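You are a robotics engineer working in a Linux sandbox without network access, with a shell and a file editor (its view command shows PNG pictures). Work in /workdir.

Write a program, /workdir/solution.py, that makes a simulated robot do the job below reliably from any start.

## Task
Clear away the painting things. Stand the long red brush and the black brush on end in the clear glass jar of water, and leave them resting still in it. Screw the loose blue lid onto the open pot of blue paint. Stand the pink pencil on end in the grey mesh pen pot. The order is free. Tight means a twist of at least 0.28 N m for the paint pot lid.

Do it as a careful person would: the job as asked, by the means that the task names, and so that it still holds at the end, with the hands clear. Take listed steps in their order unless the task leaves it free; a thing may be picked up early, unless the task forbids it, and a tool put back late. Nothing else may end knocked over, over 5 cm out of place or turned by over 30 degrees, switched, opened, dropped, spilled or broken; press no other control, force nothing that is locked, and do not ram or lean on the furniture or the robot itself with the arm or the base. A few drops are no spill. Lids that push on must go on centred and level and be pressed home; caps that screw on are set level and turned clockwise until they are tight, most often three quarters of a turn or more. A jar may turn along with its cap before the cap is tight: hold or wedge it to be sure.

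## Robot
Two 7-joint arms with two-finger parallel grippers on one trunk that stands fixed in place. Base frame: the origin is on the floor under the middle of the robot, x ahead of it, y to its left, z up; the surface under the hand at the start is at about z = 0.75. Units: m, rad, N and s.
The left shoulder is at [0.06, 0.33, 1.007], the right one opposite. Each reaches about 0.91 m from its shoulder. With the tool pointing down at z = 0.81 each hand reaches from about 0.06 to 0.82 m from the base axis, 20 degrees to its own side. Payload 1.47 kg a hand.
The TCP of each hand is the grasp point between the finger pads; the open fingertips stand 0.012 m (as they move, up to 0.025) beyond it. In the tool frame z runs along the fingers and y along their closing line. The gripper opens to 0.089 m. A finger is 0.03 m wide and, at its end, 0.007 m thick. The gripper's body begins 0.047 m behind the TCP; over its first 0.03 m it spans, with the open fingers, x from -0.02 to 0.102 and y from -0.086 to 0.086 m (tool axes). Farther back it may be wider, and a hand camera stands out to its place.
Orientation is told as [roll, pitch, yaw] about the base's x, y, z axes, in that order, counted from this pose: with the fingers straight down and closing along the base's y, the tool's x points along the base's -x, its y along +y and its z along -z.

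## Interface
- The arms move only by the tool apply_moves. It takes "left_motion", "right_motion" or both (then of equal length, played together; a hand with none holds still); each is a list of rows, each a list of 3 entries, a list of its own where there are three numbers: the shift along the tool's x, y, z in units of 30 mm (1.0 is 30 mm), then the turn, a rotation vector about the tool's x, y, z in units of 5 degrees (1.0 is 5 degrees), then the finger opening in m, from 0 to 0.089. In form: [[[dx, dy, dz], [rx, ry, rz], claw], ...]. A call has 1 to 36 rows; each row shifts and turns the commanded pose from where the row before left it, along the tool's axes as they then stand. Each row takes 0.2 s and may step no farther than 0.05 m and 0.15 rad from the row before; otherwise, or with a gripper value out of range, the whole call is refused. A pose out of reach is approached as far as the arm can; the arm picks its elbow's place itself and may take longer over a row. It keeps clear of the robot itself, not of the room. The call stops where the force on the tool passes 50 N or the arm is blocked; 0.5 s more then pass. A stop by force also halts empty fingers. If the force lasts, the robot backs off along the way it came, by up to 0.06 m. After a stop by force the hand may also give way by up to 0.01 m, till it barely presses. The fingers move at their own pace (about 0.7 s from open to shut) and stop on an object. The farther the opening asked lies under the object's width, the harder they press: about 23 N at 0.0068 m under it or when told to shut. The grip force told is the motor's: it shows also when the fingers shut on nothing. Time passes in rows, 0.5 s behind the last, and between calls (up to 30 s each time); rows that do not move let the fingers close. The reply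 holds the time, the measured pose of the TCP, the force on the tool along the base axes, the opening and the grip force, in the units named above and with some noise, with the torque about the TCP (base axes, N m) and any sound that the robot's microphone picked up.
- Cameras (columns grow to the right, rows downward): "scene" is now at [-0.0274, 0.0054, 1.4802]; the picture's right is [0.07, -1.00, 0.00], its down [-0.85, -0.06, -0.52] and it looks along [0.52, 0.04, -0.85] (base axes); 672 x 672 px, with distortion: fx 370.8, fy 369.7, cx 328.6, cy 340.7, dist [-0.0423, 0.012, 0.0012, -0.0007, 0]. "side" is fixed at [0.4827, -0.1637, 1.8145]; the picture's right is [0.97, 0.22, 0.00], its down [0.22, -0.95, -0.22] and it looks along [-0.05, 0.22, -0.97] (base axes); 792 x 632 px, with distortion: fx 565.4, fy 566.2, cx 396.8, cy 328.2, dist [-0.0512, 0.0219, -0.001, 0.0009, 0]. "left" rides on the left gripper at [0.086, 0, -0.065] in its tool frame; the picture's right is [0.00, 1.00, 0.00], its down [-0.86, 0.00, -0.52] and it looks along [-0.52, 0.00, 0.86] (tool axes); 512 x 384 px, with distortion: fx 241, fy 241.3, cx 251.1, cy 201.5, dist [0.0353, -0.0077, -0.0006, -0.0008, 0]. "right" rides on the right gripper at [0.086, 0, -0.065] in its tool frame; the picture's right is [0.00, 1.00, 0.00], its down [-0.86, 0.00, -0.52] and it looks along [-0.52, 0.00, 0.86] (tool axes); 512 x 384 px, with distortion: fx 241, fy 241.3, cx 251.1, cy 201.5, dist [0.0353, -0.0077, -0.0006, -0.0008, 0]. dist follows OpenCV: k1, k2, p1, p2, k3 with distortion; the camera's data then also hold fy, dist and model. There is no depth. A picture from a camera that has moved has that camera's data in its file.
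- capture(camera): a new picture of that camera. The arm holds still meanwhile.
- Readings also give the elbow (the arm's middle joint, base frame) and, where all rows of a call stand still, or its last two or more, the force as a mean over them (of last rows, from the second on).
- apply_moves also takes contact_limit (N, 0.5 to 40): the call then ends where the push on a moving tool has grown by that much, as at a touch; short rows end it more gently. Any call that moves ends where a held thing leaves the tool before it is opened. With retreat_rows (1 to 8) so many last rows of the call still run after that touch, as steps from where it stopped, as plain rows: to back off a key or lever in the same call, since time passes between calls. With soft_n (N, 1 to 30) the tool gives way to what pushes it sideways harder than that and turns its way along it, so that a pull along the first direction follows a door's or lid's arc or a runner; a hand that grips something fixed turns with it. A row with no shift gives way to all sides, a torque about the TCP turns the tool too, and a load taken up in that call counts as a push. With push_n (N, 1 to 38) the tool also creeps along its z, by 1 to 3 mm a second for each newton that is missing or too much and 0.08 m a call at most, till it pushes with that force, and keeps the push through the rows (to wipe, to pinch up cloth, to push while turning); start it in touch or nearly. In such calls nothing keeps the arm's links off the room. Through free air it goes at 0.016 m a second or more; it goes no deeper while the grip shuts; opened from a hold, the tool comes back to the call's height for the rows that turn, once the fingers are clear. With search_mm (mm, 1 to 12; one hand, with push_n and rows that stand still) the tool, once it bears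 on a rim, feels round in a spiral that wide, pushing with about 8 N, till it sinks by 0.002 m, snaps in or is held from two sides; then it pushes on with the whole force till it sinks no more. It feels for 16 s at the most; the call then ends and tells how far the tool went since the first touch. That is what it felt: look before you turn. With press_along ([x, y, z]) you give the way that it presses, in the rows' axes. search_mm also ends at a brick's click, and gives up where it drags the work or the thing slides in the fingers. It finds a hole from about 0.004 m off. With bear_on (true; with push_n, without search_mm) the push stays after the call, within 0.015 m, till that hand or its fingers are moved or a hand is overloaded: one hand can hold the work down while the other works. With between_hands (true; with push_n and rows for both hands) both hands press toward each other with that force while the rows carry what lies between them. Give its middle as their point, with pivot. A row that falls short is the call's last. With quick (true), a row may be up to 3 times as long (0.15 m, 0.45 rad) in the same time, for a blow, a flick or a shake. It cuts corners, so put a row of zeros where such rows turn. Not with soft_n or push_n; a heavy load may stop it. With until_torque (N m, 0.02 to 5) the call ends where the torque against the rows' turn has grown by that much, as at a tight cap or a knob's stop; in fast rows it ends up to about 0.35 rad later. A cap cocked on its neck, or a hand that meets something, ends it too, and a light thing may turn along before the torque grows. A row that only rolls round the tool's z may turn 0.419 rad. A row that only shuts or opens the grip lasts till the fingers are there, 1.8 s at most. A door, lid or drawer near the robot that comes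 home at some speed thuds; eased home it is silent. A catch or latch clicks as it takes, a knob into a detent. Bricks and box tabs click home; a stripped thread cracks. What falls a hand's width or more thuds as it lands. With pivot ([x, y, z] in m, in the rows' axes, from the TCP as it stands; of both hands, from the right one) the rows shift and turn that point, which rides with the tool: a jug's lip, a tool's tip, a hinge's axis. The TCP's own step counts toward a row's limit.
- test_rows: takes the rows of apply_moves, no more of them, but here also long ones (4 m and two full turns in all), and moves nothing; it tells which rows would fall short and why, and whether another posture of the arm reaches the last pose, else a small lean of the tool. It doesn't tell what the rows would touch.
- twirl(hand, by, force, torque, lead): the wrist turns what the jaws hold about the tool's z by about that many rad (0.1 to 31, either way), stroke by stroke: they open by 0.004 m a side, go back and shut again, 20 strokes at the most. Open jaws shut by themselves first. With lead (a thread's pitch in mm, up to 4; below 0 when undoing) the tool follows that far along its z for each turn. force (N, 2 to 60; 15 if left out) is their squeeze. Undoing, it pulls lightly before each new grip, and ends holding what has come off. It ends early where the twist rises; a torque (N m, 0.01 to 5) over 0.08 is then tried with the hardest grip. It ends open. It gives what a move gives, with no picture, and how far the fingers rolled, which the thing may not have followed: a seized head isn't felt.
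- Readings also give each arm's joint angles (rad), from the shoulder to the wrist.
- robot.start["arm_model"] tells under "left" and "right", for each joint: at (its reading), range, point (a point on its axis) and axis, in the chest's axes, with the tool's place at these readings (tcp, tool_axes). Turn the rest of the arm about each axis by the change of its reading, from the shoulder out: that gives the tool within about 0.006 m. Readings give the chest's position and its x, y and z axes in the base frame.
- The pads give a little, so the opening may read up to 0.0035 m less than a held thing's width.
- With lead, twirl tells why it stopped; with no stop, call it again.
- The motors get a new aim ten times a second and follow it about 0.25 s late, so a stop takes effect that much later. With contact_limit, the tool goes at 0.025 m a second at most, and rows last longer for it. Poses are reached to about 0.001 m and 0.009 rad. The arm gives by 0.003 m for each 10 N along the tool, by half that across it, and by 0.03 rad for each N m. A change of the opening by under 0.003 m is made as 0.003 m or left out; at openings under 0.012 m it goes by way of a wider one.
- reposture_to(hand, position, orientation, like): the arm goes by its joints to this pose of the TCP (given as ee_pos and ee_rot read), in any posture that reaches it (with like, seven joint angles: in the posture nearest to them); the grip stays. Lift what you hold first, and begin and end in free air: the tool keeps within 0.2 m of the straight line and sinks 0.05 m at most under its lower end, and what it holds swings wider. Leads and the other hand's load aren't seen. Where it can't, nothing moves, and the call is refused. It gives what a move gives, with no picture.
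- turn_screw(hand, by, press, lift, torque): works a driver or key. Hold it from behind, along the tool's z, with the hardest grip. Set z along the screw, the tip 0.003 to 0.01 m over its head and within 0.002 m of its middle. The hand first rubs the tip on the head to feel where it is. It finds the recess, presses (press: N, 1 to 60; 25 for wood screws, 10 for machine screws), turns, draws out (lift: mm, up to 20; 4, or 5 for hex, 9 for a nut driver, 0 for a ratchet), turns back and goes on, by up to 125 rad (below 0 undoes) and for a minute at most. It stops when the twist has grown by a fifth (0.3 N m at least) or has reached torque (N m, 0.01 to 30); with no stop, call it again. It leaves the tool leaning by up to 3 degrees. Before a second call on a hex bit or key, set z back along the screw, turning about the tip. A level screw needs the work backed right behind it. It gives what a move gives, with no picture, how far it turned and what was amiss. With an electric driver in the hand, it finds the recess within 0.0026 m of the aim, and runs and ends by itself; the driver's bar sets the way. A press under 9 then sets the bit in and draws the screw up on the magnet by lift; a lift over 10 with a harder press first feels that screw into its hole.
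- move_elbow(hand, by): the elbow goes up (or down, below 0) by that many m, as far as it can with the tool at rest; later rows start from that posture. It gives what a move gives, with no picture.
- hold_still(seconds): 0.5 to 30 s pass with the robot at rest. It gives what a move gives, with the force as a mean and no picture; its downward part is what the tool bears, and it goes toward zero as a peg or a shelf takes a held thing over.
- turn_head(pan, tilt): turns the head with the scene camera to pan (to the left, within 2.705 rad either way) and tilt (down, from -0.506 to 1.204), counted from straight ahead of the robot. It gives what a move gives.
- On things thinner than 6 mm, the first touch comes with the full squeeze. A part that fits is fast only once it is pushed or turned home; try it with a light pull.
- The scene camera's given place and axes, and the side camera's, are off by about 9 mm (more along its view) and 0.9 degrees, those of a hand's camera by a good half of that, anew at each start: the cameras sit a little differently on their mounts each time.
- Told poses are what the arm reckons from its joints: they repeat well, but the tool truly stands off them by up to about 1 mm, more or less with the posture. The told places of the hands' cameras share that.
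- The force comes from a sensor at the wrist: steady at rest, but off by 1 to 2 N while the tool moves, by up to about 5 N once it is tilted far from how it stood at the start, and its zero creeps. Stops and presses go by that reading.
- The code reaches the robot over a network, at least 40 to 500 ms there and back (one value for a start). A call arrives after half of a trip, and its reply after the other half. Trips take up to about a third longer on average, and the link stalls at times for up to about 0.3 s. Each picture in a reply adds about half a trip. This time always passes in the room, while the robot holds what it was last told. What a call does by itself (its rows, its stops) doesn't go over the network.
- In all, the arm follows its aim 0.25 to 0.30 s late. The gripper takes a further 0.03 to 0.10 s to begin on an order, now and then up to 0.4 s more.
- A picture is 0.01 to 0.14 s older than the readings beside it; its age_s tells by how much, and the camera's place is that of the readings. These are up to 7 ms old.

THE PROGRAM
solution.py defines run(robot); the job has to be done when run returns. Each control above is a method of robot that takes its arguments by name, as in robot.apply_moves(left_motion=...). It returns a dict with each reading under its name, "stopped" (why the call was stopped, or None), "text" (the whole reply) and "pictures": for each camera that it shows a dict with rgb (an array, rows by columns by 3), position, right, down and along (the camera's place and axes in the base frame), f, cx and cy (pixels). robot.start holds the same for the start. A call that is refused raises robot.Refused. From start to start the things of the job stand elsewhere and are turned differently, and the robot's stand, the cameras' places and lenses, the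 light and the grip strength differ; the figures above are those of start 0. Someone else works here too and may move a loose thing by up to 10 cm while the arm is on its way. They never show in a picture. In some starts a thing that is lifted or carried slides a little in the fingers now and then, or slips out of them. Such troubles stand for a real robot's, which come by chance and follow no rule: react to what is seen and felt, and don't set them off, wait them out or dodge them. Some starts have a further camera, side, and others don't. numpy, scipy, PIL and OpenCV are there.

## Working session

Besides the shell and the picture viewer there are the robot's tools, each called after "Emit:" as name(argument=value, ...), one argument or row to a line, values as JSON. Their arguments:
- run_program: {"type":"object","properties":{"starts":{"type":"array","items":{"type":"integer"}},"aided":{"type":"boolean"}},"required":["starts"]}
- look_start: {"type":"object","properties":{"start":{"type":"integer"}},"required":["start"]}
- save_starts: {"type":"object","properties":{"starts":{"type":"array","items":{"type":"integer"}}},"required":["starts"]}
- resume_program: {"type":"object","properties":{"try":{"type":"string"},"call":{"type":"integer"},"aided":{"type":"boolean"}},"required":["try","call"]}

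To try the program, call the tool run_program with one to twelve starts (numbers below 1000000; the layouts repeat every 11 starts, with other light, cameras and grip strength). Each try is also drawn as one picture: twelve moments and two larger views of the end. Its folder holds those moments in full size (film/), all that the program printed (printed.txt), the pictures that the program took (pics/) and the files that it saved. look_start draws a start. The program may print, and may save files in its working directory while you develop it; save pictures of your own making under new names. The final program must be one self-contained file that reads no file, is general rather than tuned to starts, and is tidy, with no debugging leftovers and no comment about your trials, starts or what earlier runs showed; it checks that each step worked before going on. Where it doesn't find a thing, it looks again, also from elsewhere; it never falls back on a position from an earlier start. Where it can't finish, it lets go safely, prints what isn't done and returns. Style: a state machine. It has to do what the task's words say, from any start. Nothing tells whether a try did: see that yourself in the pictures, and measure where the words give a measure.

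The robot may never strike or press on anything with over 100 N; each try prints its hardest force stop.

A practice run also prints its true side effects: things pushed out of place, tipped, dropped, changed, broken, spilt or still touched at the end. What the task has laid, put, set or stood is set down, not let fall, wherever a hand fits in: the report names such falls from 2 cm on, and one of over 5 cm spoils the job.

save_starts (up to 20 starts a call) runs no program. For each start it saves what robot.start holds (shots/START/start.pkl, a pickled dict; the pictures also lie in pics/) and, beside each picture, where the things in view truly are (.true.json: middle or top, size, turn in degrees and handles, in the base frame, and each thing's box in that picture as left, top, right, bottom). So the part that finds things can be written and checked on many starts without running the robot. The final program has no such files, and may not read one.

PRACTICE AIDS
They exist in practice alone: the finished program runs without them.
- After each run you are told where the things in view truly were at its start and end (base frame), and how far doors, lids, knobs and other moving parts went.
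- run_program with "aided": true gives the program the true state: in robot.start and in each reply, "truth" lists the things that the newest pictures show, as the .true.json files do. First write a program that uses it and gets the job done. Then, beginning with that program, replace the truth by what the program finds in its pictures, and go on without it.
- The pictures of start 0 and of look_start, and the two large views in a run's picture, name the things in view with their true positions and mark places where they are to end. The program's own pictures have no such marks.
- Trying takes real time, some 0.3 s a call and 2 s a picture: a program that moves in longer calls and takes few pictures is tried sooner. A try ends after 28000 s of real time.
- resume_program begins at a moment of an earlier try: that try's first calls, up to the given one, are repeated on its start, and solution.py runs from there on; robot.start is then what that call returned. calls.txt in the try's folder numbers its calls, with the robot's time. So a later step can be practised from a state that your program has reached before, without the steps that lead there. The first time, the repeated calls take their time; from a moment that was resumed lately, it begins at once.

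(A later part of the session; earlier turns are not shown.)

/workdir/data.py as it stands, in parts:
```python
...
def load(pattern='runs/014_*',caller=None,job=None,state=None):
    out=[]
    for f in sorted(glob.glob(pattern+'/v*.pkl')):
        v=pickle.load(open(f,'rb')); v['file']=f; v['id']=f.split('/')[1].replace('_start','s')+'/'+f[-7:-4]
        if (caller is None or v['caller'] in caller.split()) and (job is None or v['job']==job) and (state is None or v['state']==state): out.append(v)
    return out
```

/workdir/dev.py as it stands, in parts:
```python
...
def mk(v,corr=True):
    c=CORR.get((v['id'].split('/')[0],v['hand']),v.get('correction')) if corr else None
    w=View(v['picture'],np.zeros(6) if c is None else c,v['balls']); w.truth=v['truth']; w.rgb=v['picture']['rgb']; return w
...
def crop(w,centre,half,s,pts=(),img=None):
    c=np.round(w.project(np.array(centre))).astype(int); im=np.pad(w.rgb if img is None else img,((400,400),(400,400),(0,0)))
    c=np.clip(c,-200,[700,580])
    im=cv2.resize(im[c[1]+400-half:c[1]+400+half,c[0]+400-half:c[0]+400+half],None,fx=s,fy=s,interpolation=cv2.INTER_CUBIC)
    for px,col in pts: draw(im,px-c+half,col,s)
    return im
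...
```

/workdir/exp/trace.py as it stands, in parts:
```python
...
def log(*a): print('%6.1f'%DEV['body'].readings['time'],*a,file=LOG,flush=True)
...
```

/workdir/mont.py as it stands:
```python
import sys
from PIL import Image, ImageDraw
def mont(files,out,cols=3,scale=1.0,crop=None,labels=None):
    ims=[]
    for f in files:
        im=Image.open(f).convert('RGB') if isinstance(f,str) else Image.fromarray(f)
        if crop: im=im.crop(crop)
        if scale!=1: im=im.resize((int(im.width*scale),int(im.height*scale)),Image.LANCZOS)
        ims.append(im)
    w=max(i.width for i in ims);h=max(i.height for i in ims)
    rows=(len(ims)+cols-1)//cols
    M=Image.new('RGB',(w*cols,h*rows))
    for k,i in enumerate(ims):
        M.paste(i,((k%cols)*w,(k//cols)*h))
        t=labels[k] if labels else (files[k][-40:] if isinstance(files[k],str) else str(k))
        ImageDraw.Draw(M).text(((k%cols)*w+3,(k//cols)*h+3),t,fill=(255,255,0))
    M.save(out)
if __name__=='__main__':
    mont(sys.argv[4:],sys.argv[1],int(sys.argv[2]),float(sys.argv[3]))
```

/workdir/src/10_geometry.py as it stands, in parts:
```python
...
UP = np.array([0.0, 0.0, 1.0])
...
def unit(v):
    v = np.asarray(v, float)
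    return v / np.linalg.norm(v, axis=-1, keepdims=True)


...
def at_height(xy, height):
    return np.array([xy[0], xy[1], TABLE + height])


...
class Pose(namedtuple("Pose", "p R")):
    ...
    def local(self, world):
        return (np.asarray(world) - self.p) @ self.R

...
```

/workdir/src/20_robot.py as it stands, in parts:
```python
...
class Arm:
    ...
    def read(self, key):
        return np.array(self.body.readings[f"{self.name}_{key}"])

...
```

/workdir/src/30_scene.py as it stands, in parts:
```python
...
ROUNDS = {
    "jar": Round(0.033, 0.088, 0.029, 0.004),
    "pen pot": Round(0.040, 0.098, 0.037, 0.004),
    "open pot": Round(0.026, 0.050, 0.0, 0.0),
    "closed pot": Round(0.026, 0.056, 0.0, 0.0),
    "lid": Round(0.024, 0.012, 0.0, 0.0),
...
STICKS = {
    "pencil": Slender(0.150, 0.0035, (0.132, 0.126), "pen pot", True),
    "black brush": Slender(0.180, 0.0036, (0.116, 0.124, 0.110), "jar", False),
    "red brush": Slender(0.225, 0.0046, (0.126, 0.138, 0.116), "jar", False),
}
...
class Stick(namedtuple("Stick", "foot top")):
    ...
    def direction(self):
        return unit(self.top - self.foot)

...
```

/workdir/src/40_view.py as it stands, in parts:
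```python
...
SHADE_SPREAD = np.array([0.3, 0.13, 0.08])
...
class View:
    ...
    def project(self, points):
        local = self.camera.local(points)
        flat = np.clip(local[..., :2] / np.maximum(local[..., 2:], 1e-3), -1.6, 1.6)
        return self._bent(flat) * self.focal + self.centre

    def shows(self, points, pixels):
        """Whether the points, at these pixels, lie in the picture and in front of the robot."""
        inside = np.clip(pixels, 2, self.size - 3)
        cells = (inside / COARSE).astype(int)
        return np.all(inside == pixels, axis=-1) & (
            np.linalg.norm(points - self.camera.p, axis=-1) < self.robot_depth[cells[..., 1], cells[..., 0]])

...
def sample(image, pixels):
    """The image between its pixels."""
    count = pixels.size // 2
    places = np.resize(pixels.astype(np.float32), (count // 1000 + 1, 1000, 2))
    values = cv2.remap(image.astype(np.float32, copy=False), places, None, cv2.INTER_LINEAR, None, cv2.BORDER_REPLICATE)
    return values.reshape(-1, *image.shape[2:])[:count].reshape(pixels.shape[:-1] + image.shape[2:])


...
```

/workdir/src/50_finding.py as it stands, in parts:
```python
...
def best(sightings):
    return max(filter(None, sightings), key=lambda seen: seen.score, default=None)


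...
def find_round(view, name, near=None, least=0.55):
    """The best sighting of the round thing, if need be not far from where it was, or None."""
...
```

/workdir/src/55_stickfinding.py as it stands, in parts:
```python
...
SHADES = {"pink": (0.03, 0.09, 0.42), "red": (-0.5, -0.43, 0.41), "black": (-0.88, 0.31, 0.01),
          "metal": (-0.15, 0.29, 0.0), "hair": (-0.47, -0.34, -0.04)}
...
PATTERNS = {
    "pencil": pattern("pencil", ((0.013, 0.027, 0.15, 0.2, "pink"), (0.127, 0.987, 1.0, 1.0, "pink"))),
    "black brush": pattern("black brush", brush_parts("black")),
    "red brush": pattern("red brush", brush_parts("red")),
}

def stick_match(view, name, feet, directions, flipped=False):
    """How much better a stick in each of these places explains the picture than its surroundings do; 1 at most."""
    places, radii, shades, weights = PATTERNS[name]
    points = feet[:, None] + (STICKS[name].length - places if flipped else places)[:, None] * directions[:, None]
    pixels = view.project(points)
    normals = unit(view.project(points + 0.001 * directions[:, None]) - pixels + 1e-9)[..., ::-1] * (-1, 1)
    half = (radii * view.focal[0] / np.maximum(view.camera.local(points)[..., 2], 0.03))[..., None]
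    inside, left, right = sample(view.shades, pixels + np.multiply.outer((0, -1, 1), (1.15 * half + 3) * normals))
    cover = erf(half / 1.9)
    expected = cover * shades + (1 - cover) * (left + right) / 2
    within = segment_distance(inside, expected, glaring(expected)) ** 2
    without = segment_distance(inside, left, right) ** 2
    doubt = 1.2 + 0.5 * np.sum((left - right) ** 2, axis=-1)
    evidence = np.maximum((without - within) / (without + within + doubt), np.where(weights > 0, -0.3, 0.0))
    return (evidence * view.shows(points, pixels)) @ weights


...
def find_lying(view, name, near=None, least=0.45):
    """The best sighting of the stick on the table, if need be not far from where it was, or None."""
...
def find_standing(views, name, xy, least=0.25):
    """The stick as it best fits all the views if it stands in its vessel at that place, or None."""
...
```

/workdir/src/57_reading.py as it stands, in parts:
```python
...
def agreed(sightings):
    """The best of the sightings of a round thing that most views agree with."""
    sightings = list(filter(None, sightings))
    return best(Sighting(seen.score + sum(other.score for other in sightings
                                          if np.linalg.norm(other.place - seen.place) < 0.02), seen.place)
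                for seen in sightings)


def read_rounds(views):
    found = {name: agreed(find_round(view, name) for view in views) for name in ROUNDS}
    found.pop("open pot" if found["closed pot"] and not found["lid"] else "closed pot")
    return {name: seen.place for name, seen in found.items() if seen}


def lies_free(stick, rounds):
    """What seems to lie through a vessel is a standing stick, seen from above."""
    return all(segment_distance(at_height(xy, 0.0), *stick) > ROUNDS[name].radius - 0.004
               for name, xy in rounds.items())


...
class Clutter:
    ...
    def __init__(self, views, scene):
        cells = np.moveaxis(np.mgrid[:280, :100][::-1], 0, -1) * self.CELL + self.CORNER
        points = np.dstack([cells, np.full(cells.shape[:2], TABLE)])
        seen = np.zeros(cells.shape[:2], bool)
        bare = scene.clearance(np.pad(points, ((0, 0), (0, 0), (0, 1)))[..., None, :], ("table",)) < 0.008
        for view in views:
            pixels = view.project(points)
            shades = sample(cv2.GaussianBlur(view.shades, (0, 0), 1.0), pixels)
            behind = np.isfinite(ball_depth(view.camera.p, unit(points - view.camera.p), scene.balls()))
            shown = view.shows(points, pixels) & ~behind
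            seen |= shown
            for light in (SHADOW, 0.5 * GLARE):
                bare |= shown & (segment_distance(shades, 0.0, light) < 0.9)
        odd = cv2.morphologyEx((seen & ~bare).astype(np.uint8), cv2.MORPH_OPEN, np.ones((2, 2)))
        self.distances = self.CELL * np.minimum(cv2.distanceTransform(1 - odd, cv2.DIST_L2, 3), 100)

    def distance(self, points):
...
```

```bash
cd /workdir && cat runs/016_start33/log.txt | grep -vE '^\s*[0-9.]+\s+view' | cut -c1-210 | sed -n '1,140p'
```

```text
   0.0 CALIBRATE None call 0 cpu 0
   9.2    plan look at the lid left n 36 rank 0 cost 0.16 route 0.00 
  22.2        fit_mount [-1.2 -2.1 -3. ] [-0.02  0.24 -0.21]
  30.8    plan look at the lid right n 27 rank 0 cost 0.90 route 0.63 
  44.5        fit_mount [-1.1  2.2 -0.5] [-0.37  0.08 -0.01]
  44.5 SURVEY None call 30 cpu 2
  62.9    scene jar [0.441 0.105] pen pot [ 0.574 -0.259] open pot [0.69  0.088] lid [0.501 0.2  ] | pencil [ 0.717 -0.113] black brush [ 0.571 -0.177] red brush [0.507 0.382]
  62.9 CHOOSE None call 40 cpu 7
  62.9 TAKE_LID lid call 40 cpu 7
  73.1    plan reach the lid left n 18 rank 0 cost 0.23 route 0.00 19
  73.1        refresh lid True lid [0.4 0.2]
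  83.8 SEAT_LID lid call 49 cpu 8
  87.3    plan get the lid over the pot left n 30 rank 0 cost -2.73 route -3.49 3.490658503988659
  87.3        fit_lid z 139.7 tilt 0.7 from guess [0.8 0.1 0.5] err [1.1 0.3 0.7] lid-pot true [ 1. -1.]
  87.3        refresh open pot True open pot [0.1 1. ]
 104.6        touch sank 10.8 calls 5 F [0.2 1.  4.2] at [-16.7  -2.4]
 104.6        fit_lid z 57.1 tilt 0.6 from guess [-0.5 -0.3 -0.1] err [1.  0.7 1.1] lid-pot true [0. 0.]
 104.6 START_THREAD lid call 62 cpu 9
 118.2        fit_lid z 54.2 tilt 0.7 from guess [ 1.6 -0.5  0.2] err [ 1.4 -0.2  0.2] lid-pot true [0. 0.]
 118.2 TIGHTEN lid call 68 cpu 9
 134.0        refresh closed pot True closed pot [-0.1 -1.6]
 142.3        refresh closed pot True closed pot [2.2 0.1]
 191.8        fit_lid z 52.6 tilt 0.4 from guess [-0.2 -0.5 -1.4] err [ 1.2 -2.2 -1.4] lid-pot true [0. 0.]
 191.8 CHOOSE lid call 113 cpu 11
 191.8 TAKE_STICK pencil call 113 cpu 11
 201.7    plan reach the pencil right n 2 rank 0 cost 1.24 route 0.55 [0.126 1.   ]
 201.7        refresh pencil True pencil [-2.4  6.   0. ]
 213.7        touch sank 13.6 calls 3 F [-0.4  0.1  2.3] at [ 0.  -9.1]
 217.1 STAND_STICK pencil call 124 cpu 12
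 222.1    plan the pen pot right n 97 rank 0 cost 1.69 route 1.38 [5.236 0.    0.   ]
 227.7    plan look at the pen pot left n 2 rank 0 cost 2.69 route 2.22 
 227.7        find_held 0.69 foot-guess [0.7 0.  4.7] err [-0.1  0.   3.7]
 227.7        refresh pen pot True pen pot [ 1.4 -1.2]
 245.4 CHECK_STICK pencil call 138 cpu 14
 247.7        find_standing 1.60 [0.74, 0.85] err [-0.2 -1.1 -1.5]
 251.5        find_standing 1.60 [0.74, 0.85] err [-0.2 -1.  -1.4]
 251.5 CHOOSE pencil call 144 cpu 14
 251.5 TAKE_STICK black brush call 144 cpu 14
 251.5 SHIFT_STICK black brush call 144 cpu 14
 258.5    plan reach the black brush right n 7 rank 0 cost 1.69 route 1.40 [0.035 0.   ]
 258.5        refresh black brush True black brush [-2.4  2.7  0. ]
 270.2        touch sank 14.2 calls 3 F [-1.1 -0.1  2.6] at [-20. -12.]
 274.9    plan lay the black brush down right n 48 rank 0 cost 0.70 route 0.50 
 274.9        refresh None False
 287.4 SURVEY black brush call 162 cpu 15
 302.8    scene jar [0.441 0.105] pen pot [ 0.575 -0.259] closed pot [0.693 0.085] | pencil [ 0.581 -0.267]UP black brush [ 0.558 -0.12 ] red brush [0.507 0.382]
 302.8 CHOOSE black brush call 172 cpu 21
 302.8 TAKE_STICK black brush call 172 cpu 21
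 310.8    plan reach the black brush right n 3 rank 0 cost 0.38 route 0.00 [0.116 0.   ]
 310.8        refresh black brush True black brush [-3.7  2.1  0. ]
 323.4        touch sank 13.5 calls 3 F [-0.6 -0.4  2.7] at [-19.2  11.5]
 326.6 STAND_STICK black brush call 182 cpu 22
 333.1    plan the jar right n 88 rank 0 cost 1.43 route 0.98 [1.7453 0.     0.    ]
 337.4    plan look at the jar left n 33 rank 0 cost 2.14 route 1.62 
 337.4        find_held 0.44 foot-guess [ 0.7  0.  -1.6] err [0.2 0.2 1.3]
 337.4        refresh jar True jar [-1.2 -1.2]
 354.6 CHECK_STICK black brush call 196 cpu 24
 356.9        find_standing 0.62 [0.18, 0.43] err [ 0.5  1.2 -0.6]
 360.6        find_standing 0.62 [0.18, 0.43] err [ 0.6  1.3 -0.6]
 360.6 CHOOSE black brush call 202 cpu 24
 360.6 TAKE_STICK red brush call 202 cpu 24
 368.6    plan reach the red brush left n 3 rank 0 cost 0.28 route 0.00 [0.126 0.   ]
 368.6        refresh red brush True red brush [2.9 1.4 0. ]
 380.0        touch sank 13.2 calls 3 F [1.2 0.6 2.2] at [13.  26.1]
 383.2 STAND_STICK red brush call 213 cpu 25
 385.1    refused reposture_to it found no way there; nothing moved
 394.6    plan the jar left n 13 rank 0 cost 2.25 route 1.26 [ 1.7453  0.014  -0.4363]
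 398.0    plan look at the jar right n 8 rank 0 cost 2.48 route 2.18 
 398.0        find_held 0.60 foot-guess [ 0.5  0.  -2.9] err [-1.2  0.2  1.1]
 398.0        refresh jar True jar [1.8 0.7]
 414.8 CHECK_STICK red brush call 230 cpu 26
 417.1        find_standing 1.19 [0.6, 0.6] err [2.8 1.  0.6]
 420.8        find_standing 1.19 [0.61, 0.59] err [3.3 0.4 0.3]
 420.8 CHOOSE red brush call 236 cpu 27
 420.8 SURVEY red brush call 236 cpu 27
 479.5    scene jar [0.442 0.105] pen pot [ 0.574 -0.259] lid [0.711 0.058] | pencil [ 0.581 -0.265]UP black brush [0.439 0.124]UP red brush [0.431 0.133]UP
 479.5 CHOOSE red brush call 263 cpu 55
 479.5 !! Setback('did not find what it takes to screw the lid tight onto the paint pot')
 479.5 RECOVER lid call 263 cpu 55
 500.0 CALIBRATE lid call 267 cpu 55
 500.0 SURVEY lid call 267 cpu 55
 514.7    scene jar [0.441 0.105] pen pot [ 0.574 -0.259] closed pot [0.694 0.086] | pencil [ 0.581 -0.265]UP black brush [0.439 0.124]UP red brush [0.431 0.133]UP
 514.7 CHOOSE lid call 277 cpu 61
 514.7 TIGHTEN lid call 277 cpu 61
 534.5        refresh closed pot True closed pot [-0.1  0.3]
 542.5        refresh closed pot True closed pot [1.3 0. ]
 559.5        fit_lid z 52.4 tilt 0.4 from guess [ 0.2 -1.7 -1.6] err [ 1.4 -1.8 -1.6] lid-pot true [0. 0.]
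 559.5 CHOOSE lid call 300 cpu 62
 559.5 SURVEY lid call 300 cpu 62
 614.5    scene jar [0.441 0.106] pen pot [ 0.574 -0.259] closed pot [0.695 0.086] | pencil [ 0.581 -0.265]UP red brush [0.432 0.134]UP
 614.5 CHOOSE lid call 326 cpu 88
 614.5 !! Setback('did not find what it takes to stand the black brush in the jar')
 614.5 RECOVER black brush call 326 cpu 88
 633.6 CALIBRATE black brush call 330 cpu 88
 633.6 SURVEY black brush call 330 cpu 88
 649.4    scene jar [0.442 0.105] pen pot [ 0.574 -0.259] closed pot [0.695 0.085] | pencil [ 0.581 -0.265]UP black brush [0.438 0.124]UP red brush [0.432 0.133]UP
 649.4 CHOOSE black brush call 340 cpu 93
 649.4 FINISH black brush call 340 cpu 93
 649.4 RECOVER black brush call 340 cpu 93
 667.1 END cpu 93
```

```bash
cd /workdir && cat dev.py data.py v/m4.py v/t_stand.py; grep -n -A14 'SURVEY red' runs/016_start26/log.txt | head -40 | cut -c1-200
```

```text
import glob,pickle,os,sys,time
for f in sorted(glob.glob('/workdir/src/*.py')): exec(compile(open(f).read(),f,'exec'))
from data import load
from mont import mont
np.set_printoptions(precision=4, suppress=True, linewidth=160)
CORR=pickle.load(open('/workdir/corr.pkl','rb')) if os.path.exists('/workdir/corr.pkl') else {}
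def mk(v,corr=True):
    c=CORR.get((v['id'].split('/')[0],v['hand']),v.get('correction')) if corr else None
    w=View(v['picture'],np.zeros(6) if c is None else c,v['balls']); w.truth=v['truth']; w.rgb=v['picture']['rgb']; return w
def grey(a,lo,hi): return np.repeat((np.clip((a-lo)/(hi-lo),0,1)*255).astype(np.uint8)[...,None],3,2)
def draw(img,px,col=(0,255,0),s=1):
    for p in np.reshape(px,(-1,2)): cv2.circle(img,(int(round((p[0]+.5)*s-.5)),int(round((p[1]+.5)*s-.5))),1,col,-1)
def crop(w,centre,half,s,pts=(),img=None):
    c=np.round(w.project(np.array(centre))).astype(int); im=np.pad(w.rgb if img is None else img,((400,400),(400,400),(0,0)))
    c=np.clip(c,-200,[700,580])
    im=cv2.resize(im[c[1]+400-half:c[1]+400+half,c[0]+400-half:c[0]+400+half],None,fx=s,fy=s,interpolation=cv2.INTER_CUBIC)
    for px,col in pts: draw(im,px-c+half,col,s)
    return im
def true_lying(t,name):
    if t is None or t['foot_top_z'][1]>0.765: return None
    d=heading(rad(t['yaw']))*STICKS[name].length/2; c=at_height(t['centre'],STICKS[name].radius)
    return Stick(c+d,c-d)
np.set_printoptions(legacy='1.25')
import glob,pickle,numpy as np
def load(pattern='runs/014_*',caller=None,job=None,state=None):
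    out=[]
    for f in sorted(glob.glob(pattern+'/v*.pkl')):
        v=pickle.load(open(f,'rb')); v['file']=f; v['id']=f.split('/')[1].replace('_start','s')+'/'+f[-7:-4]
        if (caller is None or v['caller'] in caller.split()) and (job is None or v['job']==job) and (state is None or v['state']==state): out.append(v)
    return out
import sys; sys.path.insert(0,'/workdir')
from dev import *
V=load(sys.argv[1],caller=sys.argv[2])
V=V[eval(sys.argv[3])]
ims=[];L=[]
for v in V:
    ims.append(v['picture']['rgb']); L.append(v['id']+' '+str(v['job'])+' '+v['caller'])
mont(ims,'v/a.png',int(sys.argv[4]),float(sys.argv[5]),labels=L)
import sys; sys.path.insert(0,'/workdir')
from dev import *
from collections import defaultdict
V=load(sys.argv[1],caller='check'); ims=[]; seen=set()
for v in V:
    key=(v['id'][:6],v['job'])
    if key in seen: continue
    seen.add(key)
    w=mk(v); name=v['job']; xy=v['rounds'][STICKS[name].vessel]; t0=time.time()
    f=find_standing([w],name,xy); t=w.truth.get(name); dt=time.time()-t0
    others=['%s %.2f%s'%(n[0],find_standing([w],n,xy).score,'*' if n in w.truth and w.truth[n]['centre'][2]>.8 and STICKS[n].vessel==STICKS[name].vessel else '') for n in STICKS if n!=name]
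    e=None if t is None else np.round(1e3*(f.place.middle-t['centre']),1)
    print(v['id'],'%-12s'%name,'%.2f'%f.score,'mid-truth',e,'lean %.0f'%np.degrees(np.arccos(f.place.direction[2])),others,'%.1fs'%dt)
    im=w.rgb.copy(); q=w.project(np.array(f.place)).round().astype(int); cv2.circle(im,tuple(q[0].tolist()),6,(0,255,0),1); cv2.circle(im,tuple(q[1].tolist()),4,(255,255,0),1)
    ims.append((f.score,im,'%s %s %.2f'%(v['id'],name,f.score)))
ims.sort(key=lambda x:x[0]); mont([x[1] for x in ims[:6]],'v/a.png',3,1.0,labels=[x[2] for x in ims[:6]])
109: 319.4 SURVEY red brush call 213 cpu 23
110- 325.9    view 44 left look_down call 216
111- 328.6    view 45 left look_down call 218
112- 333.4    view 46 right look_down call 221
113- 335.2    view 47 right look_down call 223
114- 342.8    view 48 right look_down call 225
115- 357.3    view 49 left look_down call 228
116- 359.9    view 50 left look_down call 230
117- 361.8    view 51 left look_down call 232
118- 366.9    view 52 right look_down call 235
119- 369.0    view 53 right look_down call 237
120- 371.1    view 54 right look_down call 239
121- 371.1    scene jar [ 0.505 -0.052] pen pot [ 0.499 -0.213] closed pot [0.685 0.026] | pencil [ 0.505 -0.206]UP red brush [ 0.528 -0.072]UP
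122- 371.1 CHOOSE red brush call 239 cpu 52
123- 371.1 !! Setback('did not find what it takes to stand the black brush in the jar')
```

```bash
cd /workdir && cat > v/m7.py <<'EOF'
import sys; sys.path.insert(0,'/workdir')
from dev import *
ims=[];L=[]
for s in (23,26,28,29):
    V=load('runs/016_start%d'%s)
    k=[i for i,v in enumerate(V) if v['caller']=='check' and v['job']=='red brush']
    use=[V[k[-2]],V[k[-1]]]+[v for v in V[k[-1]+1:k[-1]+6]]
    xy=V[k[-1]]['rounds']['jar']
    use=use[:2]+sorted(use[2:],key=lambda v:np.linalg.norm(np.array(v['picture']['position'][:2])-xy))[:3]
    for v in use:
        w=mk(v); ims.append(crop(w,at_height(xy,0.12),100,1.6 if 0 else 2)); L.append(v['id']+' '+v['caller'])
    t=V[k[-1]]['truth']; print(s,{n:(t[n]['centre'],t[n]['yaw']) for n in t if 'brush' in n})
mont(ims,'v/a.png',5,0.9,labels=L)
EOF
python3 v/m7.py
```

```text
23 {'red brush': ([0.525, -0.034, 0.852], 160.0), 'black brush': ([0.512, -0.038, 0.831], 155.0)}
26 {'red brush': ([0.528, -0.07, 0.851], 129.0), 'black brush': ([0.515, -0.067, 0.831], 134.0)}
28 {'red brush': ([0.56, -0.203, 0.853], 140.0), 'black brush': ([0.548, -0.203, 0.831], 142.0)}
29 {'red brush': ([0.57, 0.112, 0.851], -171.0), 'black brush': ([0.559, 0.118, 0.831], -172.0)}
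```

View /workdir/v/a.png

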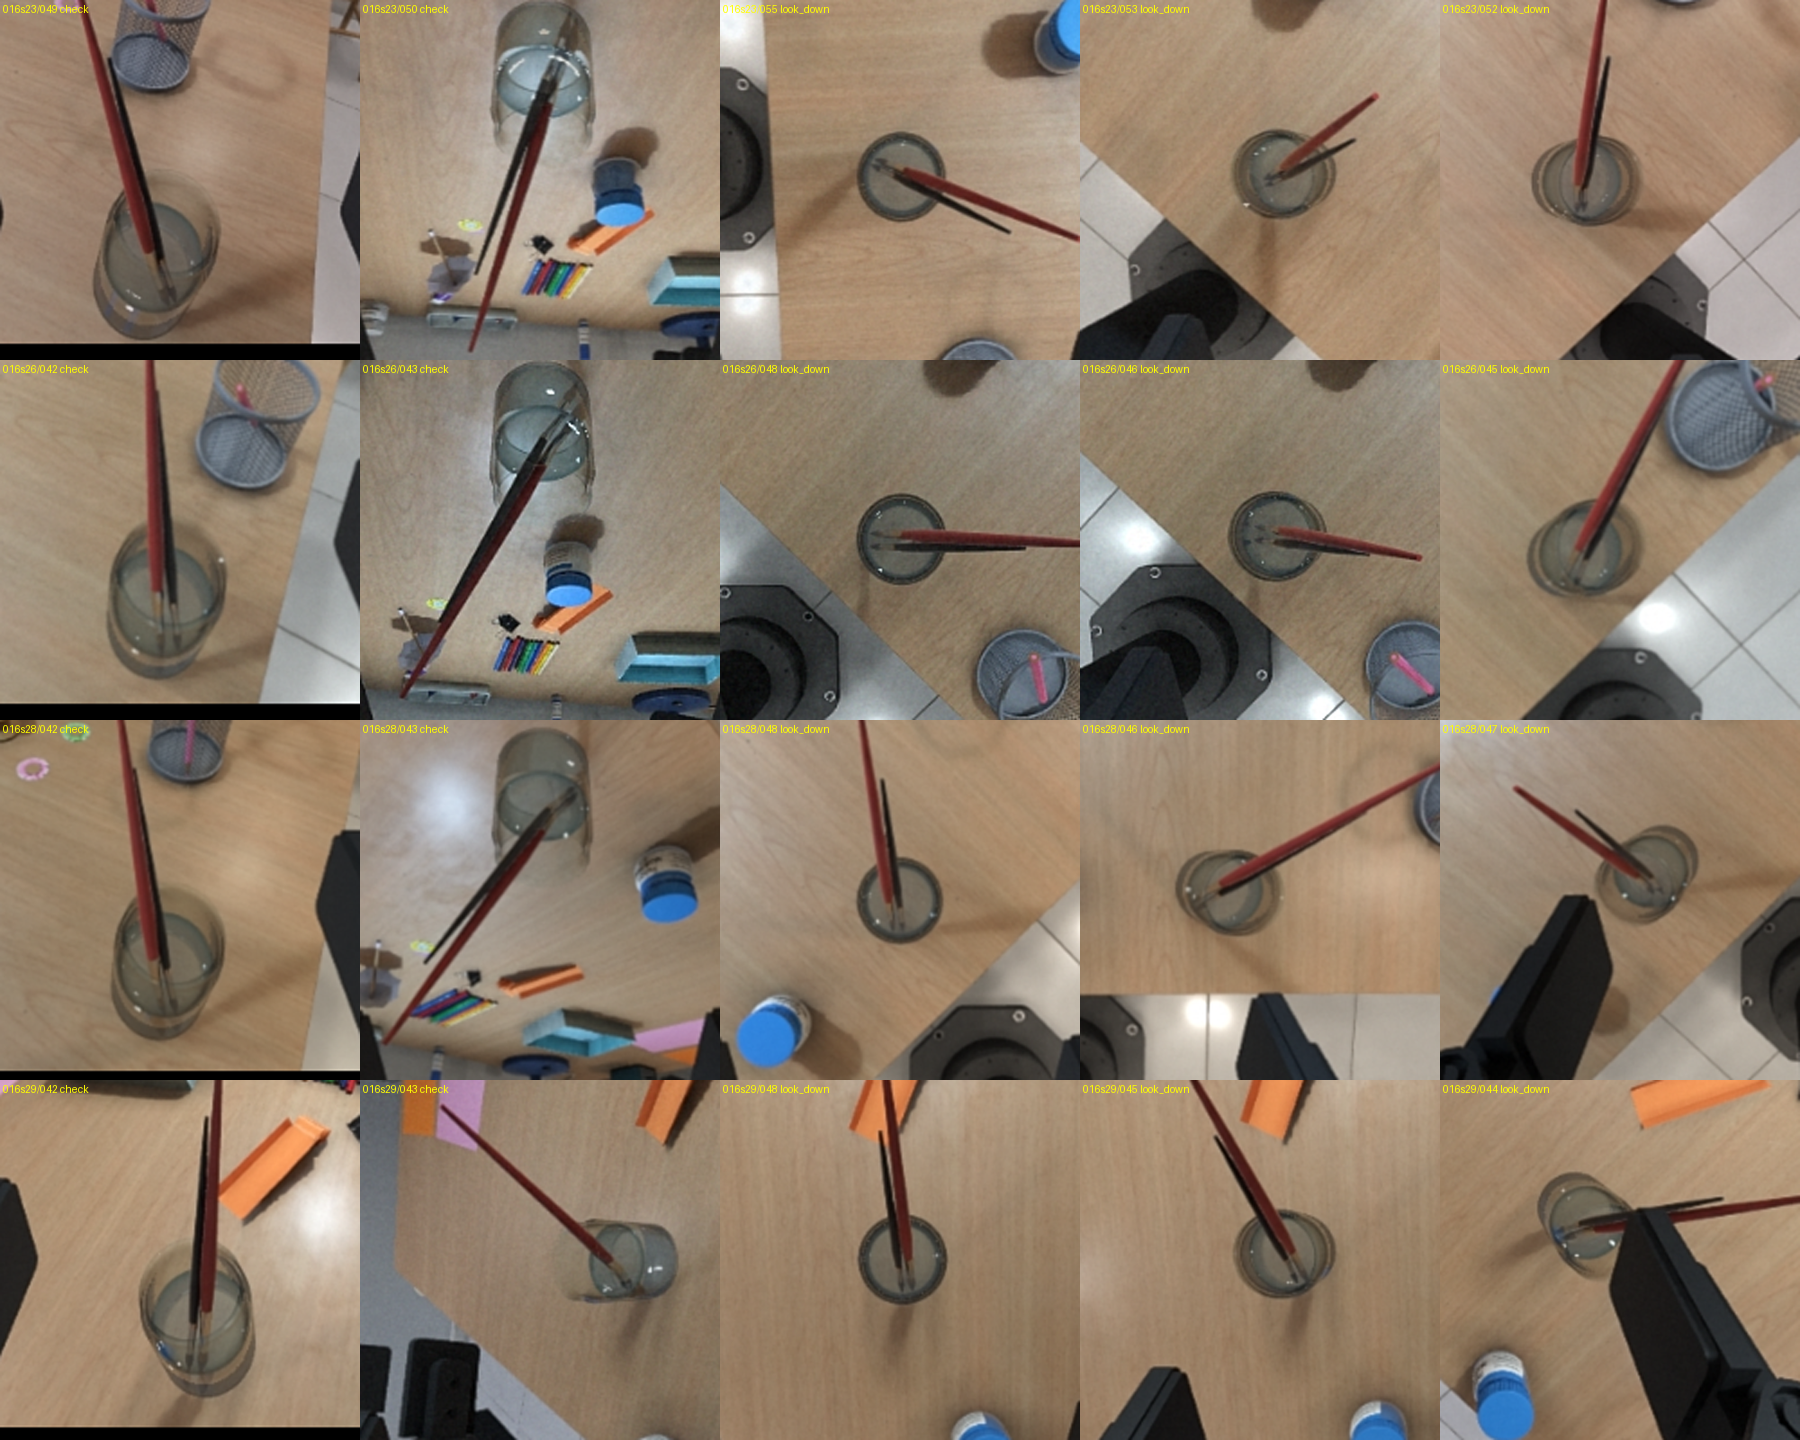

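```bash
cd /workdir && cat > v/t_survey.py <<'EOF'
import sys; sys.path.insert(0,'/workdir')
from dev import *
import re
# usage: t_survey.py PATTERN [names] [maxsurveys]
def surveys(pattern,most=99):
    for d in sorted(glob.glob(pattern)):
        V={int(v['id'][-3:]):v for v in load(d,state='survey')}
        cur=[];n=0
        for l in open(d+'/log.txt'):
            if ' SURVEY ' in l: cur=[]
            m=re.search(r'view (\d+) ',l)
            if m and int(m[1]) in V: cur.append(V[int(m[1])])
            if '   scene ' in l and cur:
                n+=1
                if n<=most: yield cur
if __name__=='__main__':
    names=sys.argv[2].split(',') if len(sys.argv)>2 else list(STICKS)
    for S in surveys(sys.argv[1],int(sys.argv[3]) if len(sys.argv)>3 else 99):
        W=[mk(v) for v in S[:4]]; T={}
        for w in W: T.update(w.truth)
        found={name: agreed(find_round(view, name) for view in W) for name in ROUNDS}
        rounds=read_rounds(W); out=[]
        for name in names:
            ly=best(s for s in filter(None,(find_lying(w,name,None,0.2) for w in W)) if lies_free(s.place,rounds))
            st=STICKS[name].vessel in rounds and find_standing(W,name,rounds[STICKS[name].vessel],-9)
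            t=T.get(name); up=t and t['centre'][2]>.8
            out.append('%s%s ly %.2f st %.2f%s'%(name[:3],'?' if not t else ' UP ' if up else ' dn ',ly.score if ly else 0,st.score if st else 0,' e%.0f'%(1e3*np.linalg.norm((st if up else ly).place.middle-t['centre'])) if t and (st if up else ly) else ''))
        print(S[0]['id'],' '.join('%s %.1f'%(n[:4],s.score) for n,s in found.items() if s),'|',' | '.join(out),flush=True)
EOF
time python3 v/t_survey.py 'runs/01[56]_*' 'black brush' 2
```

```text
015s22/012 jar 3.6 pen  3.4 open 3.0 clos 2.0 lid 4.0 | bla dn  ly 0.72 st -0.40 e2
015s22/037 jar 3.8 pen  3.3 clos 2.0 | bla dn  ly 0.72 st -0.58 e2
015s25/012 jar 3.7 pen  2.3 open 4.6 lid 4.0 | bla dn  ly 0.59 st -0.25 e1
016s23/012 jar 2.4 pen  3.8 open 3.7 lid 4.0 | bla dn  ly 0.64 st -0.26 e2
016s23/051 jar 2.7 pen  3.6 clos 3.0 | bla UP  ly 0.00 st -0.23 e2
016s24/012 jar 3.5 pen  2.8 open 3.0 lid 4.0 | bla dn  ly 0.53 st -0.21 e4
016s24/044 jar 2.0 pen  1.7 clos 3.7 | bla UP  ly 0.00 st 0.64 e3
016s26/012 jar 2.7 pen  3.8 open 3.0 clos 2.0 lid 4.0 | bla dn  ly 0.67 st -0.10 e1
016s26/044 jar 2.6 pen  3.5 clos 3.0 | bla UP  ly 0.00 st 0.07 e27
016s27/012 jar 3.4 pen  4.5 open 4.0 lid 4.0 | bla dn  ly 0.71 st -0.22 e3
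016s27/044 pen  4.2 clos 4.0 | bla UP  ly 0.46 st 0.00
016s28/012 jar 3.6 pen  2.6 open 3.0 lid 4.0 | bla dn  ly 0.65 st -0.56 e1
016s28/044 jar 2.7 pen  2.4 clos 3.0 | bla UP  ly 0.00 st -0.30 e25
016s29/012 jar 3.8 pen  3.8 open 2.7 lid 4.0 | bla dn  ly 0.61 st -0.32 e1
016s29/044 jar 2.7 pen  2.6 clos 4.0 | bla UP  ly 0.00 st -0.02 e44
016s30/012 jar 3.3 pen  3.5 open 3.0 lid 4.0 | bla dn  ly 0.69 st -0.11 e1
016s30/044 jar 1.3 pen  2.4 clos 2.7 | bla UP  ly 0.00 st 0.17 e4
016s31/012 jar 3.6 pen  3.7 open 4.0 lid 4.0 | bla dn  ly 0.58 st -0.20 e4
016s31/038 jar 3.1 pen  3.1 clos 4.0 | bla UP  ly 0.00 st 0.73 e6
016s32/012 jar 3.5 pen  2.7 open 4.0 lid 4.0 | bla dn  ly 0.70 st -0.21 e3
016s32/044 jar 2.7 pen  3.1 clos 3.0 | bla UP  ly 0.00 st 0.35 e15
016s33/012 jar 3.4 pen  3.4 open 3.0 clos 1.9 lid 4.0 | bla dn  ly 0.64 st -0.47 e3
016s33/032 jar 3.5 pen  3.3 clos 3.0 | bla dn  ly 0.66 st -0.47 e3
real	1m34.377s
user	1m35.314s
sys	0m4.450s
```

```bash
cd /workdir && python3 - <<'EOF'
import re
p='src/55_stickfinding.py'; s=open(p).read()
s=s.replace('''    cover = erf(half / 1.9)
''','''    shown = view.shows(points, pixels)
    if name == "black brush":
        # The red brush may lean right beside it or in front of it.
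        left, right = np.where(is_red(left), right, left), np.where(is_red(right), left, right)
        shown &= ~is_red(inside)[..., 0]
    cover = erf(half / 1.9)
''')
s=s.replace("return (evidence * view.shows(points, pixels)) @ weights","return (evidence * shown) @ weights")
s=s.replace('''def stick_match(''','''def is_red(shades):
    return shades[..., 2:] > 0.4 * SHADES["red"][2] / SHADE_SPREAD[2]


def stick_match(''')
open(p,'w').write(s)
EOF
time python3 v/t_survey.py 'runs/01[56]_*' 'black brush' 2
```

```text
015s22/012 jar 3.6 pen  3.4 open 3.0 clos 2.0 lid 4.0 | bla dn  ly 0.72 st -0.40 e2
015s22/037 jar 3.8 pen  3.3 clos 2.0 | bla dn  ly 0.72 st -0.58 e2
015s25/012 jar 3.7 pen  2.3 open 4.6 lid 4.0 | bla dn  ly 0.59 st -0.25 e1
016s23/012 jar 2.4 pen  3.8 open 3.7 lid 4.0 | bla dn  ly 0.64 st -0.26 e2
016s23/051 jar 2.7 pen  3.6 clos 3.0 | bla UP  ly 0.00 st -0.08 e1
016s24/012 jar 3.5 pen  2.8 open 3.0 lid 4.0 | bla dn  ly 0.53 st -0.19 e4
016s24/044 jar 2.0 pen  1.7 clos 3.7 | bla UP  ly 0.00 st 0.69 e4
016s26/012 jar 2.7 pen  3.8 open 3.0 clos 2.0 lid 4.0 | bla dn  ly 0.67 st -0.10 e1
016s26/044 jar 2.6 pen  3.5 clos 3.0 | bla UP  ly 0.00 st 0.36 e3
016s27/012 jar 3.4 pen  4.5 open 4.0 lid 4.0 | bla dn  ly 0.71 st -0.22 e3
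016s27/044 pen  4.2 clos 4.0 | bla UP  ly 0.49 st 0.00
016s28/012 jar 3.6 pen  2.6 open 3.0 lid 4.0 | bla dn  ly 0.65 st -0.56 e1
016s28/044 jar 2.7 pen  2.4 clos 3.0 | bla UP  ly 0.00 st -0.05 e2
016s29/012 jar 3.8 pen  3.8 open 2.7 lid 4.0 | bla dn  ly 0.61 st -0.32 e1
016s29/044 jar 2.7 pen  2.6 clos 4.0 | bla UP  ly 0.00 st 0.23 e21
016s30/012 jar 3.3 pen  3.5 open 3.0 lid 4.0 | bla dn  ly 0.69 st -0.11 e1
016s30/044 jar 1.3 pen  2.4 clos 2.7 | bla UP  ly 0.00 st 0.54 e4
016s31/012 jar 3.6 pen  3.7 open 4.0 lid 4.0 | bla dn  ly 0.58 st -0.20 e4
016s31/038 jar 3.1 pen  3.1 clos 4.0 | bla UP  ly 0.00 st 0.73 e6
016s32/012 jar 3.5 pen  2.7 open 4.0 lid 4.0 | bla dn  ly 0.70 st -0.21 e3
016s32/044 jar 2.7 pen  3.1 clos 3.0 | bla UP  ly 0.00 st 0.58 e14
016s33/012 jar 3.4 pen  3.4 open 3.0 clos 1.9 lid 4.0 | bla dn  ly 0.64 st -0.47 e3
016s33/032 jar 3.5 pen  3.3 clos 3.0 | bla dn  ly 0.66 st -0.47 e3
real	1m32.343s
user	1m35.651s
sys	0m4.297s
```

```bash
cd /workdir && cat > v/t_dbg.py <<'EOF'
import sys; sys.path.insert(0,'/workdir'); sys.path.insert(0,'/workdir/v')
from dev import *
import dev
from t_survey import surveys
np.set_printoptions(precision=1,linewidth=220)
for s in (23,28):
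    S=list(surveys('runs/016_start%d'%s,2))[1]
    W=[mk(v) for v in S[:5]]; rounds=read_rounds(W); name='black brush'
    st=find_standing(W,name,rounds['jar'],-9)
    for w in W:
        print(s,'%.2f'%stick_match(w,name,st.place.foot[None],st.place.direction[None])[0])
        places, radii, shades, weights = PATTERNS[name]
        feet,directions=st.place.foot[None],st.place.direction[None]
        points = feet[:, None] + places[:, None] * directions[:, None]
        pixels = w.project(points)
        normals = unit(w.project(points + 0.001 * directions[:, None]) - pixels + 1e-9)[..., ::-1] * (-1, 1)
        half = (radii * w.focal[0] / np.maximum(w.camera.local(points)[..., 2], 0.03))[..., None]
        inside, left, right = sample(w.shades, pixels + np.multiply.outer((0, -1, 1), (1.15 * half + 3) * normals))
        if w.shows(points,pixels).mean()>.5:
            for k in (3,8,14,20,26,32,37): print('   ',k,'half %.1f'%half[0,k,0],inside[0,k],left[0,k],right[0,k],'exp',shades[k])
EOF
python3 v/t_dbg.py
```

```text
23 -0.07
23 0.05
    3 half 1.4 [-2.6  1.2  0.1] [-1.5  1.  -0.1] [-1.3  1.2 -0.2] exp [-1.6 -2.6 -0.5]
    8 half 1.7 [-2.9 -0.7  0.5] [-1.5 -0.7  0.2] [-1.2  1.  -0.2] exp [-0.5  2.2  0. ]
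    14 half 2.5 [-4.8 -1.4  1.7] [-2.4 -3.6  3.6] [-1.3  1.  -0.1] exp [-2.9  2.4  0.1]
    20 half 2.6 [-5.1 -0.5  1.6] [-3.  -4.6  5.1] [-1.7  1.6 -0.3] exp [-2.9  2.4  0.1]
    26 half 2.3 [-5.5 -0.1  1.4] [-3.3 -4.7  5.4] [-0.5 -0.6  0.2] exp [-2.9  2.4  0.1]
    32 half 2.0 [-5.   0.1  0.6] [-3.7 -4.4  5. ] [-0.3 -0.2 -0. ] exp [-2.9  2.4  0.1]
    37 half 1.6 [-3.  -0.4  0.3] [-1.7 -1.4  1.6] [-0.4 -0.3 -0. ] exp [-2.9  2.4  0.1]
23 -0.03
    3 half 1.4 [-1.7  1.  -0.2] [-2.1  1.4 -0.1] [-1.4  1.2 -0.3] exp [-1.6 -2.6 -0.5]
    8 half 1.7 [-2.8 -0.2  0.3] [-1.8 -0.4  0.5] [-1.1  1.2 -0.2] exp [-0.5  2.2  0. ]
    14 half 2.5 [-3.6 -0.5  0.3] [-2.5 -3.1  2. ] [-1.1  0.8 -0.1] exp [-2.9  2.4  0.1]
    20 half 2.5 [-4.  -0.2  0.4] [-2.8 -3.3  3.1] [-1.   1.1 -0.4] exp [-2.9  2.4  0.1]
    26 half 2.2 [-4.   0.3  0.4] [-2.5 -2.   2. ] [-2.   0.2 -0.3] exp [-2.9  2.4  0.1]
    32 half 1.9 [-3.8 -0.7  0. ] [-0.3 -0.2  0.3] [-0.3 -0.1  0. ] exp [-2.9  2.4  0.1]
    37 half 1.6 [-2.4 -0.1  0.3] [-0.1  0.2  0.1] [-0.1  0.   0.1] exp [-2.9  2.4  0.1]
23 -0.02
23 0.07
    3 half 1.4 [-2.   1.1 -0.1] [-2.4  0.9 -0. ] [-1.3  1.1 -0.2] exp [-1.6 -2.6 -0.5]
    8 half 1.7 [-2.5  0.1  0.3] [-1.6 -0.5 -0.1] [-1.2  1.  -0.3] exp [-0.5  2.2  0. ]
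    14 half 2.5 [-4.9 -0.2  0.3] [-3.4 -4.2  4.3] [-1.   1.  -0.1] exp [-2.9  2.4  0.1]
    20 half 2.5 [-5.1  0.5  0.7] [-3.7 -4.7  5.2] [-1.7  1.8 -0.4] exp [-2.9  2.4  0.1]
    26 half 2.2 [-5.2 -0.1  0.5] [-3.  -3.6  3.6] [-0.2 -0.   0.2] exp [-2.9  2.4  0.1]
    32 half 1.9 [-4.3 -0.4  0.6] [-0.5 -0.1  0.6] [-0.1 -0.   0.1] exp [-2.9  2.4  0.1]
    37 half 1.5 [-2.7 -0.2  0.2] [0.1 0.2 0.1] [-0.1  0.1  0.1] exp [-2.9  2.4  0.1]
28 0.00
28 -0.02
    3 half 1.4 [-2.4  1.4 -0.2] [-2.2  1.5 -0.4] [-1.7  1.3 -0.4] exp [-1.6 -2.6 -0.5]
    8 half 1.7 [-1.9  0.4 -0.1] [-1.5 -0.8 -0.2] [-0.7  1.1 -0.5] exp [-0.5  2.2  0. ]
    14 half 2.5 [-4.8 -0.6  1.3] [-2.5 -3.8  5.2] [-0.8  1.5 -0.4] exp [-2.9  2.4  0.1]
    20 half 2.5 [-3.6 -2.3  2.4] [-2.2 -4.   5.3] [ 0.2  0.1 -0.2] exp [-2.9  2.4  0.1]
    26 half 2.2 [-2.9 -1.9  2.6] [-1.8 -3.5  4.2] [ 0.3 -0.1  0.1] exp [-2.9  2.4  0.1]
    32 half 1.9 [-2.7 -3.3  3.6] [-1.1 -2.6  3.1] [-0.  -0.5  0.1] exp [-2.9  2.4  0.1]
    37 half 1.6 [-0.4 -0.6  0.1] [-0.4 -0.6  0.1] [-0.6 -1.4  1.5] exp [-2.9  2.4  0.1]
28 -0.07
    3 half 1.3 [-2.5  0.4 -0.1] [-2.1  0.1 -0.1] [-1.9  0.7 -0.3] exp [-1.6 -2.6 -0.5]
    8 half 1.6 [-1.4  0.1  0.1] [-1.5 -0.8  0.1] [-1.   0.9 -0.1] exp [-0.5  2.2  0. ]
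    14 half 2.4 [-4.3  0.1  0.8] [-2.6 -4.1  4.8] [-0.9  0.8 -0.2] exp [-2.9  2.4  0.1]
    20 half 2.4 [-4.1 -0.4  1.4] [-2.5 -4.1  5.7] [-1.4 -0.4 -0.1] exp [-2.9  2.4  0.1]
    26 half 2.2 [-3.5 -1.4  1.4] [-2.4 -3.5  5.2] [-0.  -0.3  0. ] exp [-2.9  2.4  0.1]
    32 half 1.8 [-2.7 -1.3  1.6] [-2.2 -3.8  4.9] [ 0.  -0.3  0.1] exp [-2.9  2.4  0.1]
    37 half 1.5 [-1.6 -1.   1.2] [-1.9 -3.1  4.2] [-0.  -0.3 -0. ] exp [-2.9  2.4  0.1]
28 0.02
    3 half 1.3 [-1.4  1.3 -0.2] [-1.9  1.5 -0.1] [-1.3  1.2 -0.3] exp [-1.6 -2.6 -0.5]
    8 half 1.6 [-1.5  0.7 -0.2] [-1.9  0.9  0.1] [-1.1  1.2 -0.1] exp [-0.5  2.2  0. ]
    14 half 2.4 [-2.9  0.1 -0.1] [-2.4 -1.9  0.9] [-0.9  1.2 -0.2] exp [-2.9  2.4  0.1]
    20 half 2.4 [-3.2  0.8  0.1] [-3.3 -4.9  4.3] [-1.3  1.3 -0.4] exp [-2.9  2.4  0.1]
    26 half 2.1 [-3.8  0.4  0.4] [-3.5 -4.3  4.6] [-0.1  0.3 -0. ] exp [-2.9  2.4  0.1]
    32 half 1.8 [-3.4 -0.1  0.3] [-2.1 -2.4  2.6] [-0.   0.6  0.1] exp [-2.9  2.4  0.1]
    37 half 1.5 [-1.5  0.6  0.2] [-0.7 -0.5  1.2] [0.1 0.8 0.1] exp [-2.9  2.4  0.1]
28 0.09
    3 half 1.4 [-1.5  0.9 -0. ] [-1.7  1.3  0. ] [-1.1  0.9 -0.2] exp [-1.6 -2.6 -0.5]
    8 half 1.7 [-1.5  0.3  0. ] [-1.8  0.4 -0.1] [-1.   1.1 -0.1] exp [-0.5  2.2  0. ]
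    14 half 2.4 [-3.4  0.8  0.1] [-3.2 -4.2  3.9] [-0.9  1.  -0.1] exp [-2.9  2.4  0.1]
    20 half 2.5 [-3.9  0.6  0.3] [-3.  -4.3  5.1] [-1.2  1.5 -0.3] exp [-2.9  2.4  0.1]
    26 half 2.2 [-4.4 -0.3  0.5] [-2.9 -3.9  4.8] [-0.2 -0.3  0. ] exp [-2.9  2.4  0.1]
    32 half 1.9 [-4.4 -0.3  0.3] [-2.9 -3.7  4.5] [-0.2 -0.1 -0.1] exp [-2.9  2.4  0.1]
    37 half 1.5 [-2.8 -0.5  0.1] [-3.  -4.1  4.7] [-0.  0. -0.] exp [-2.9  2.4  0.1]
```

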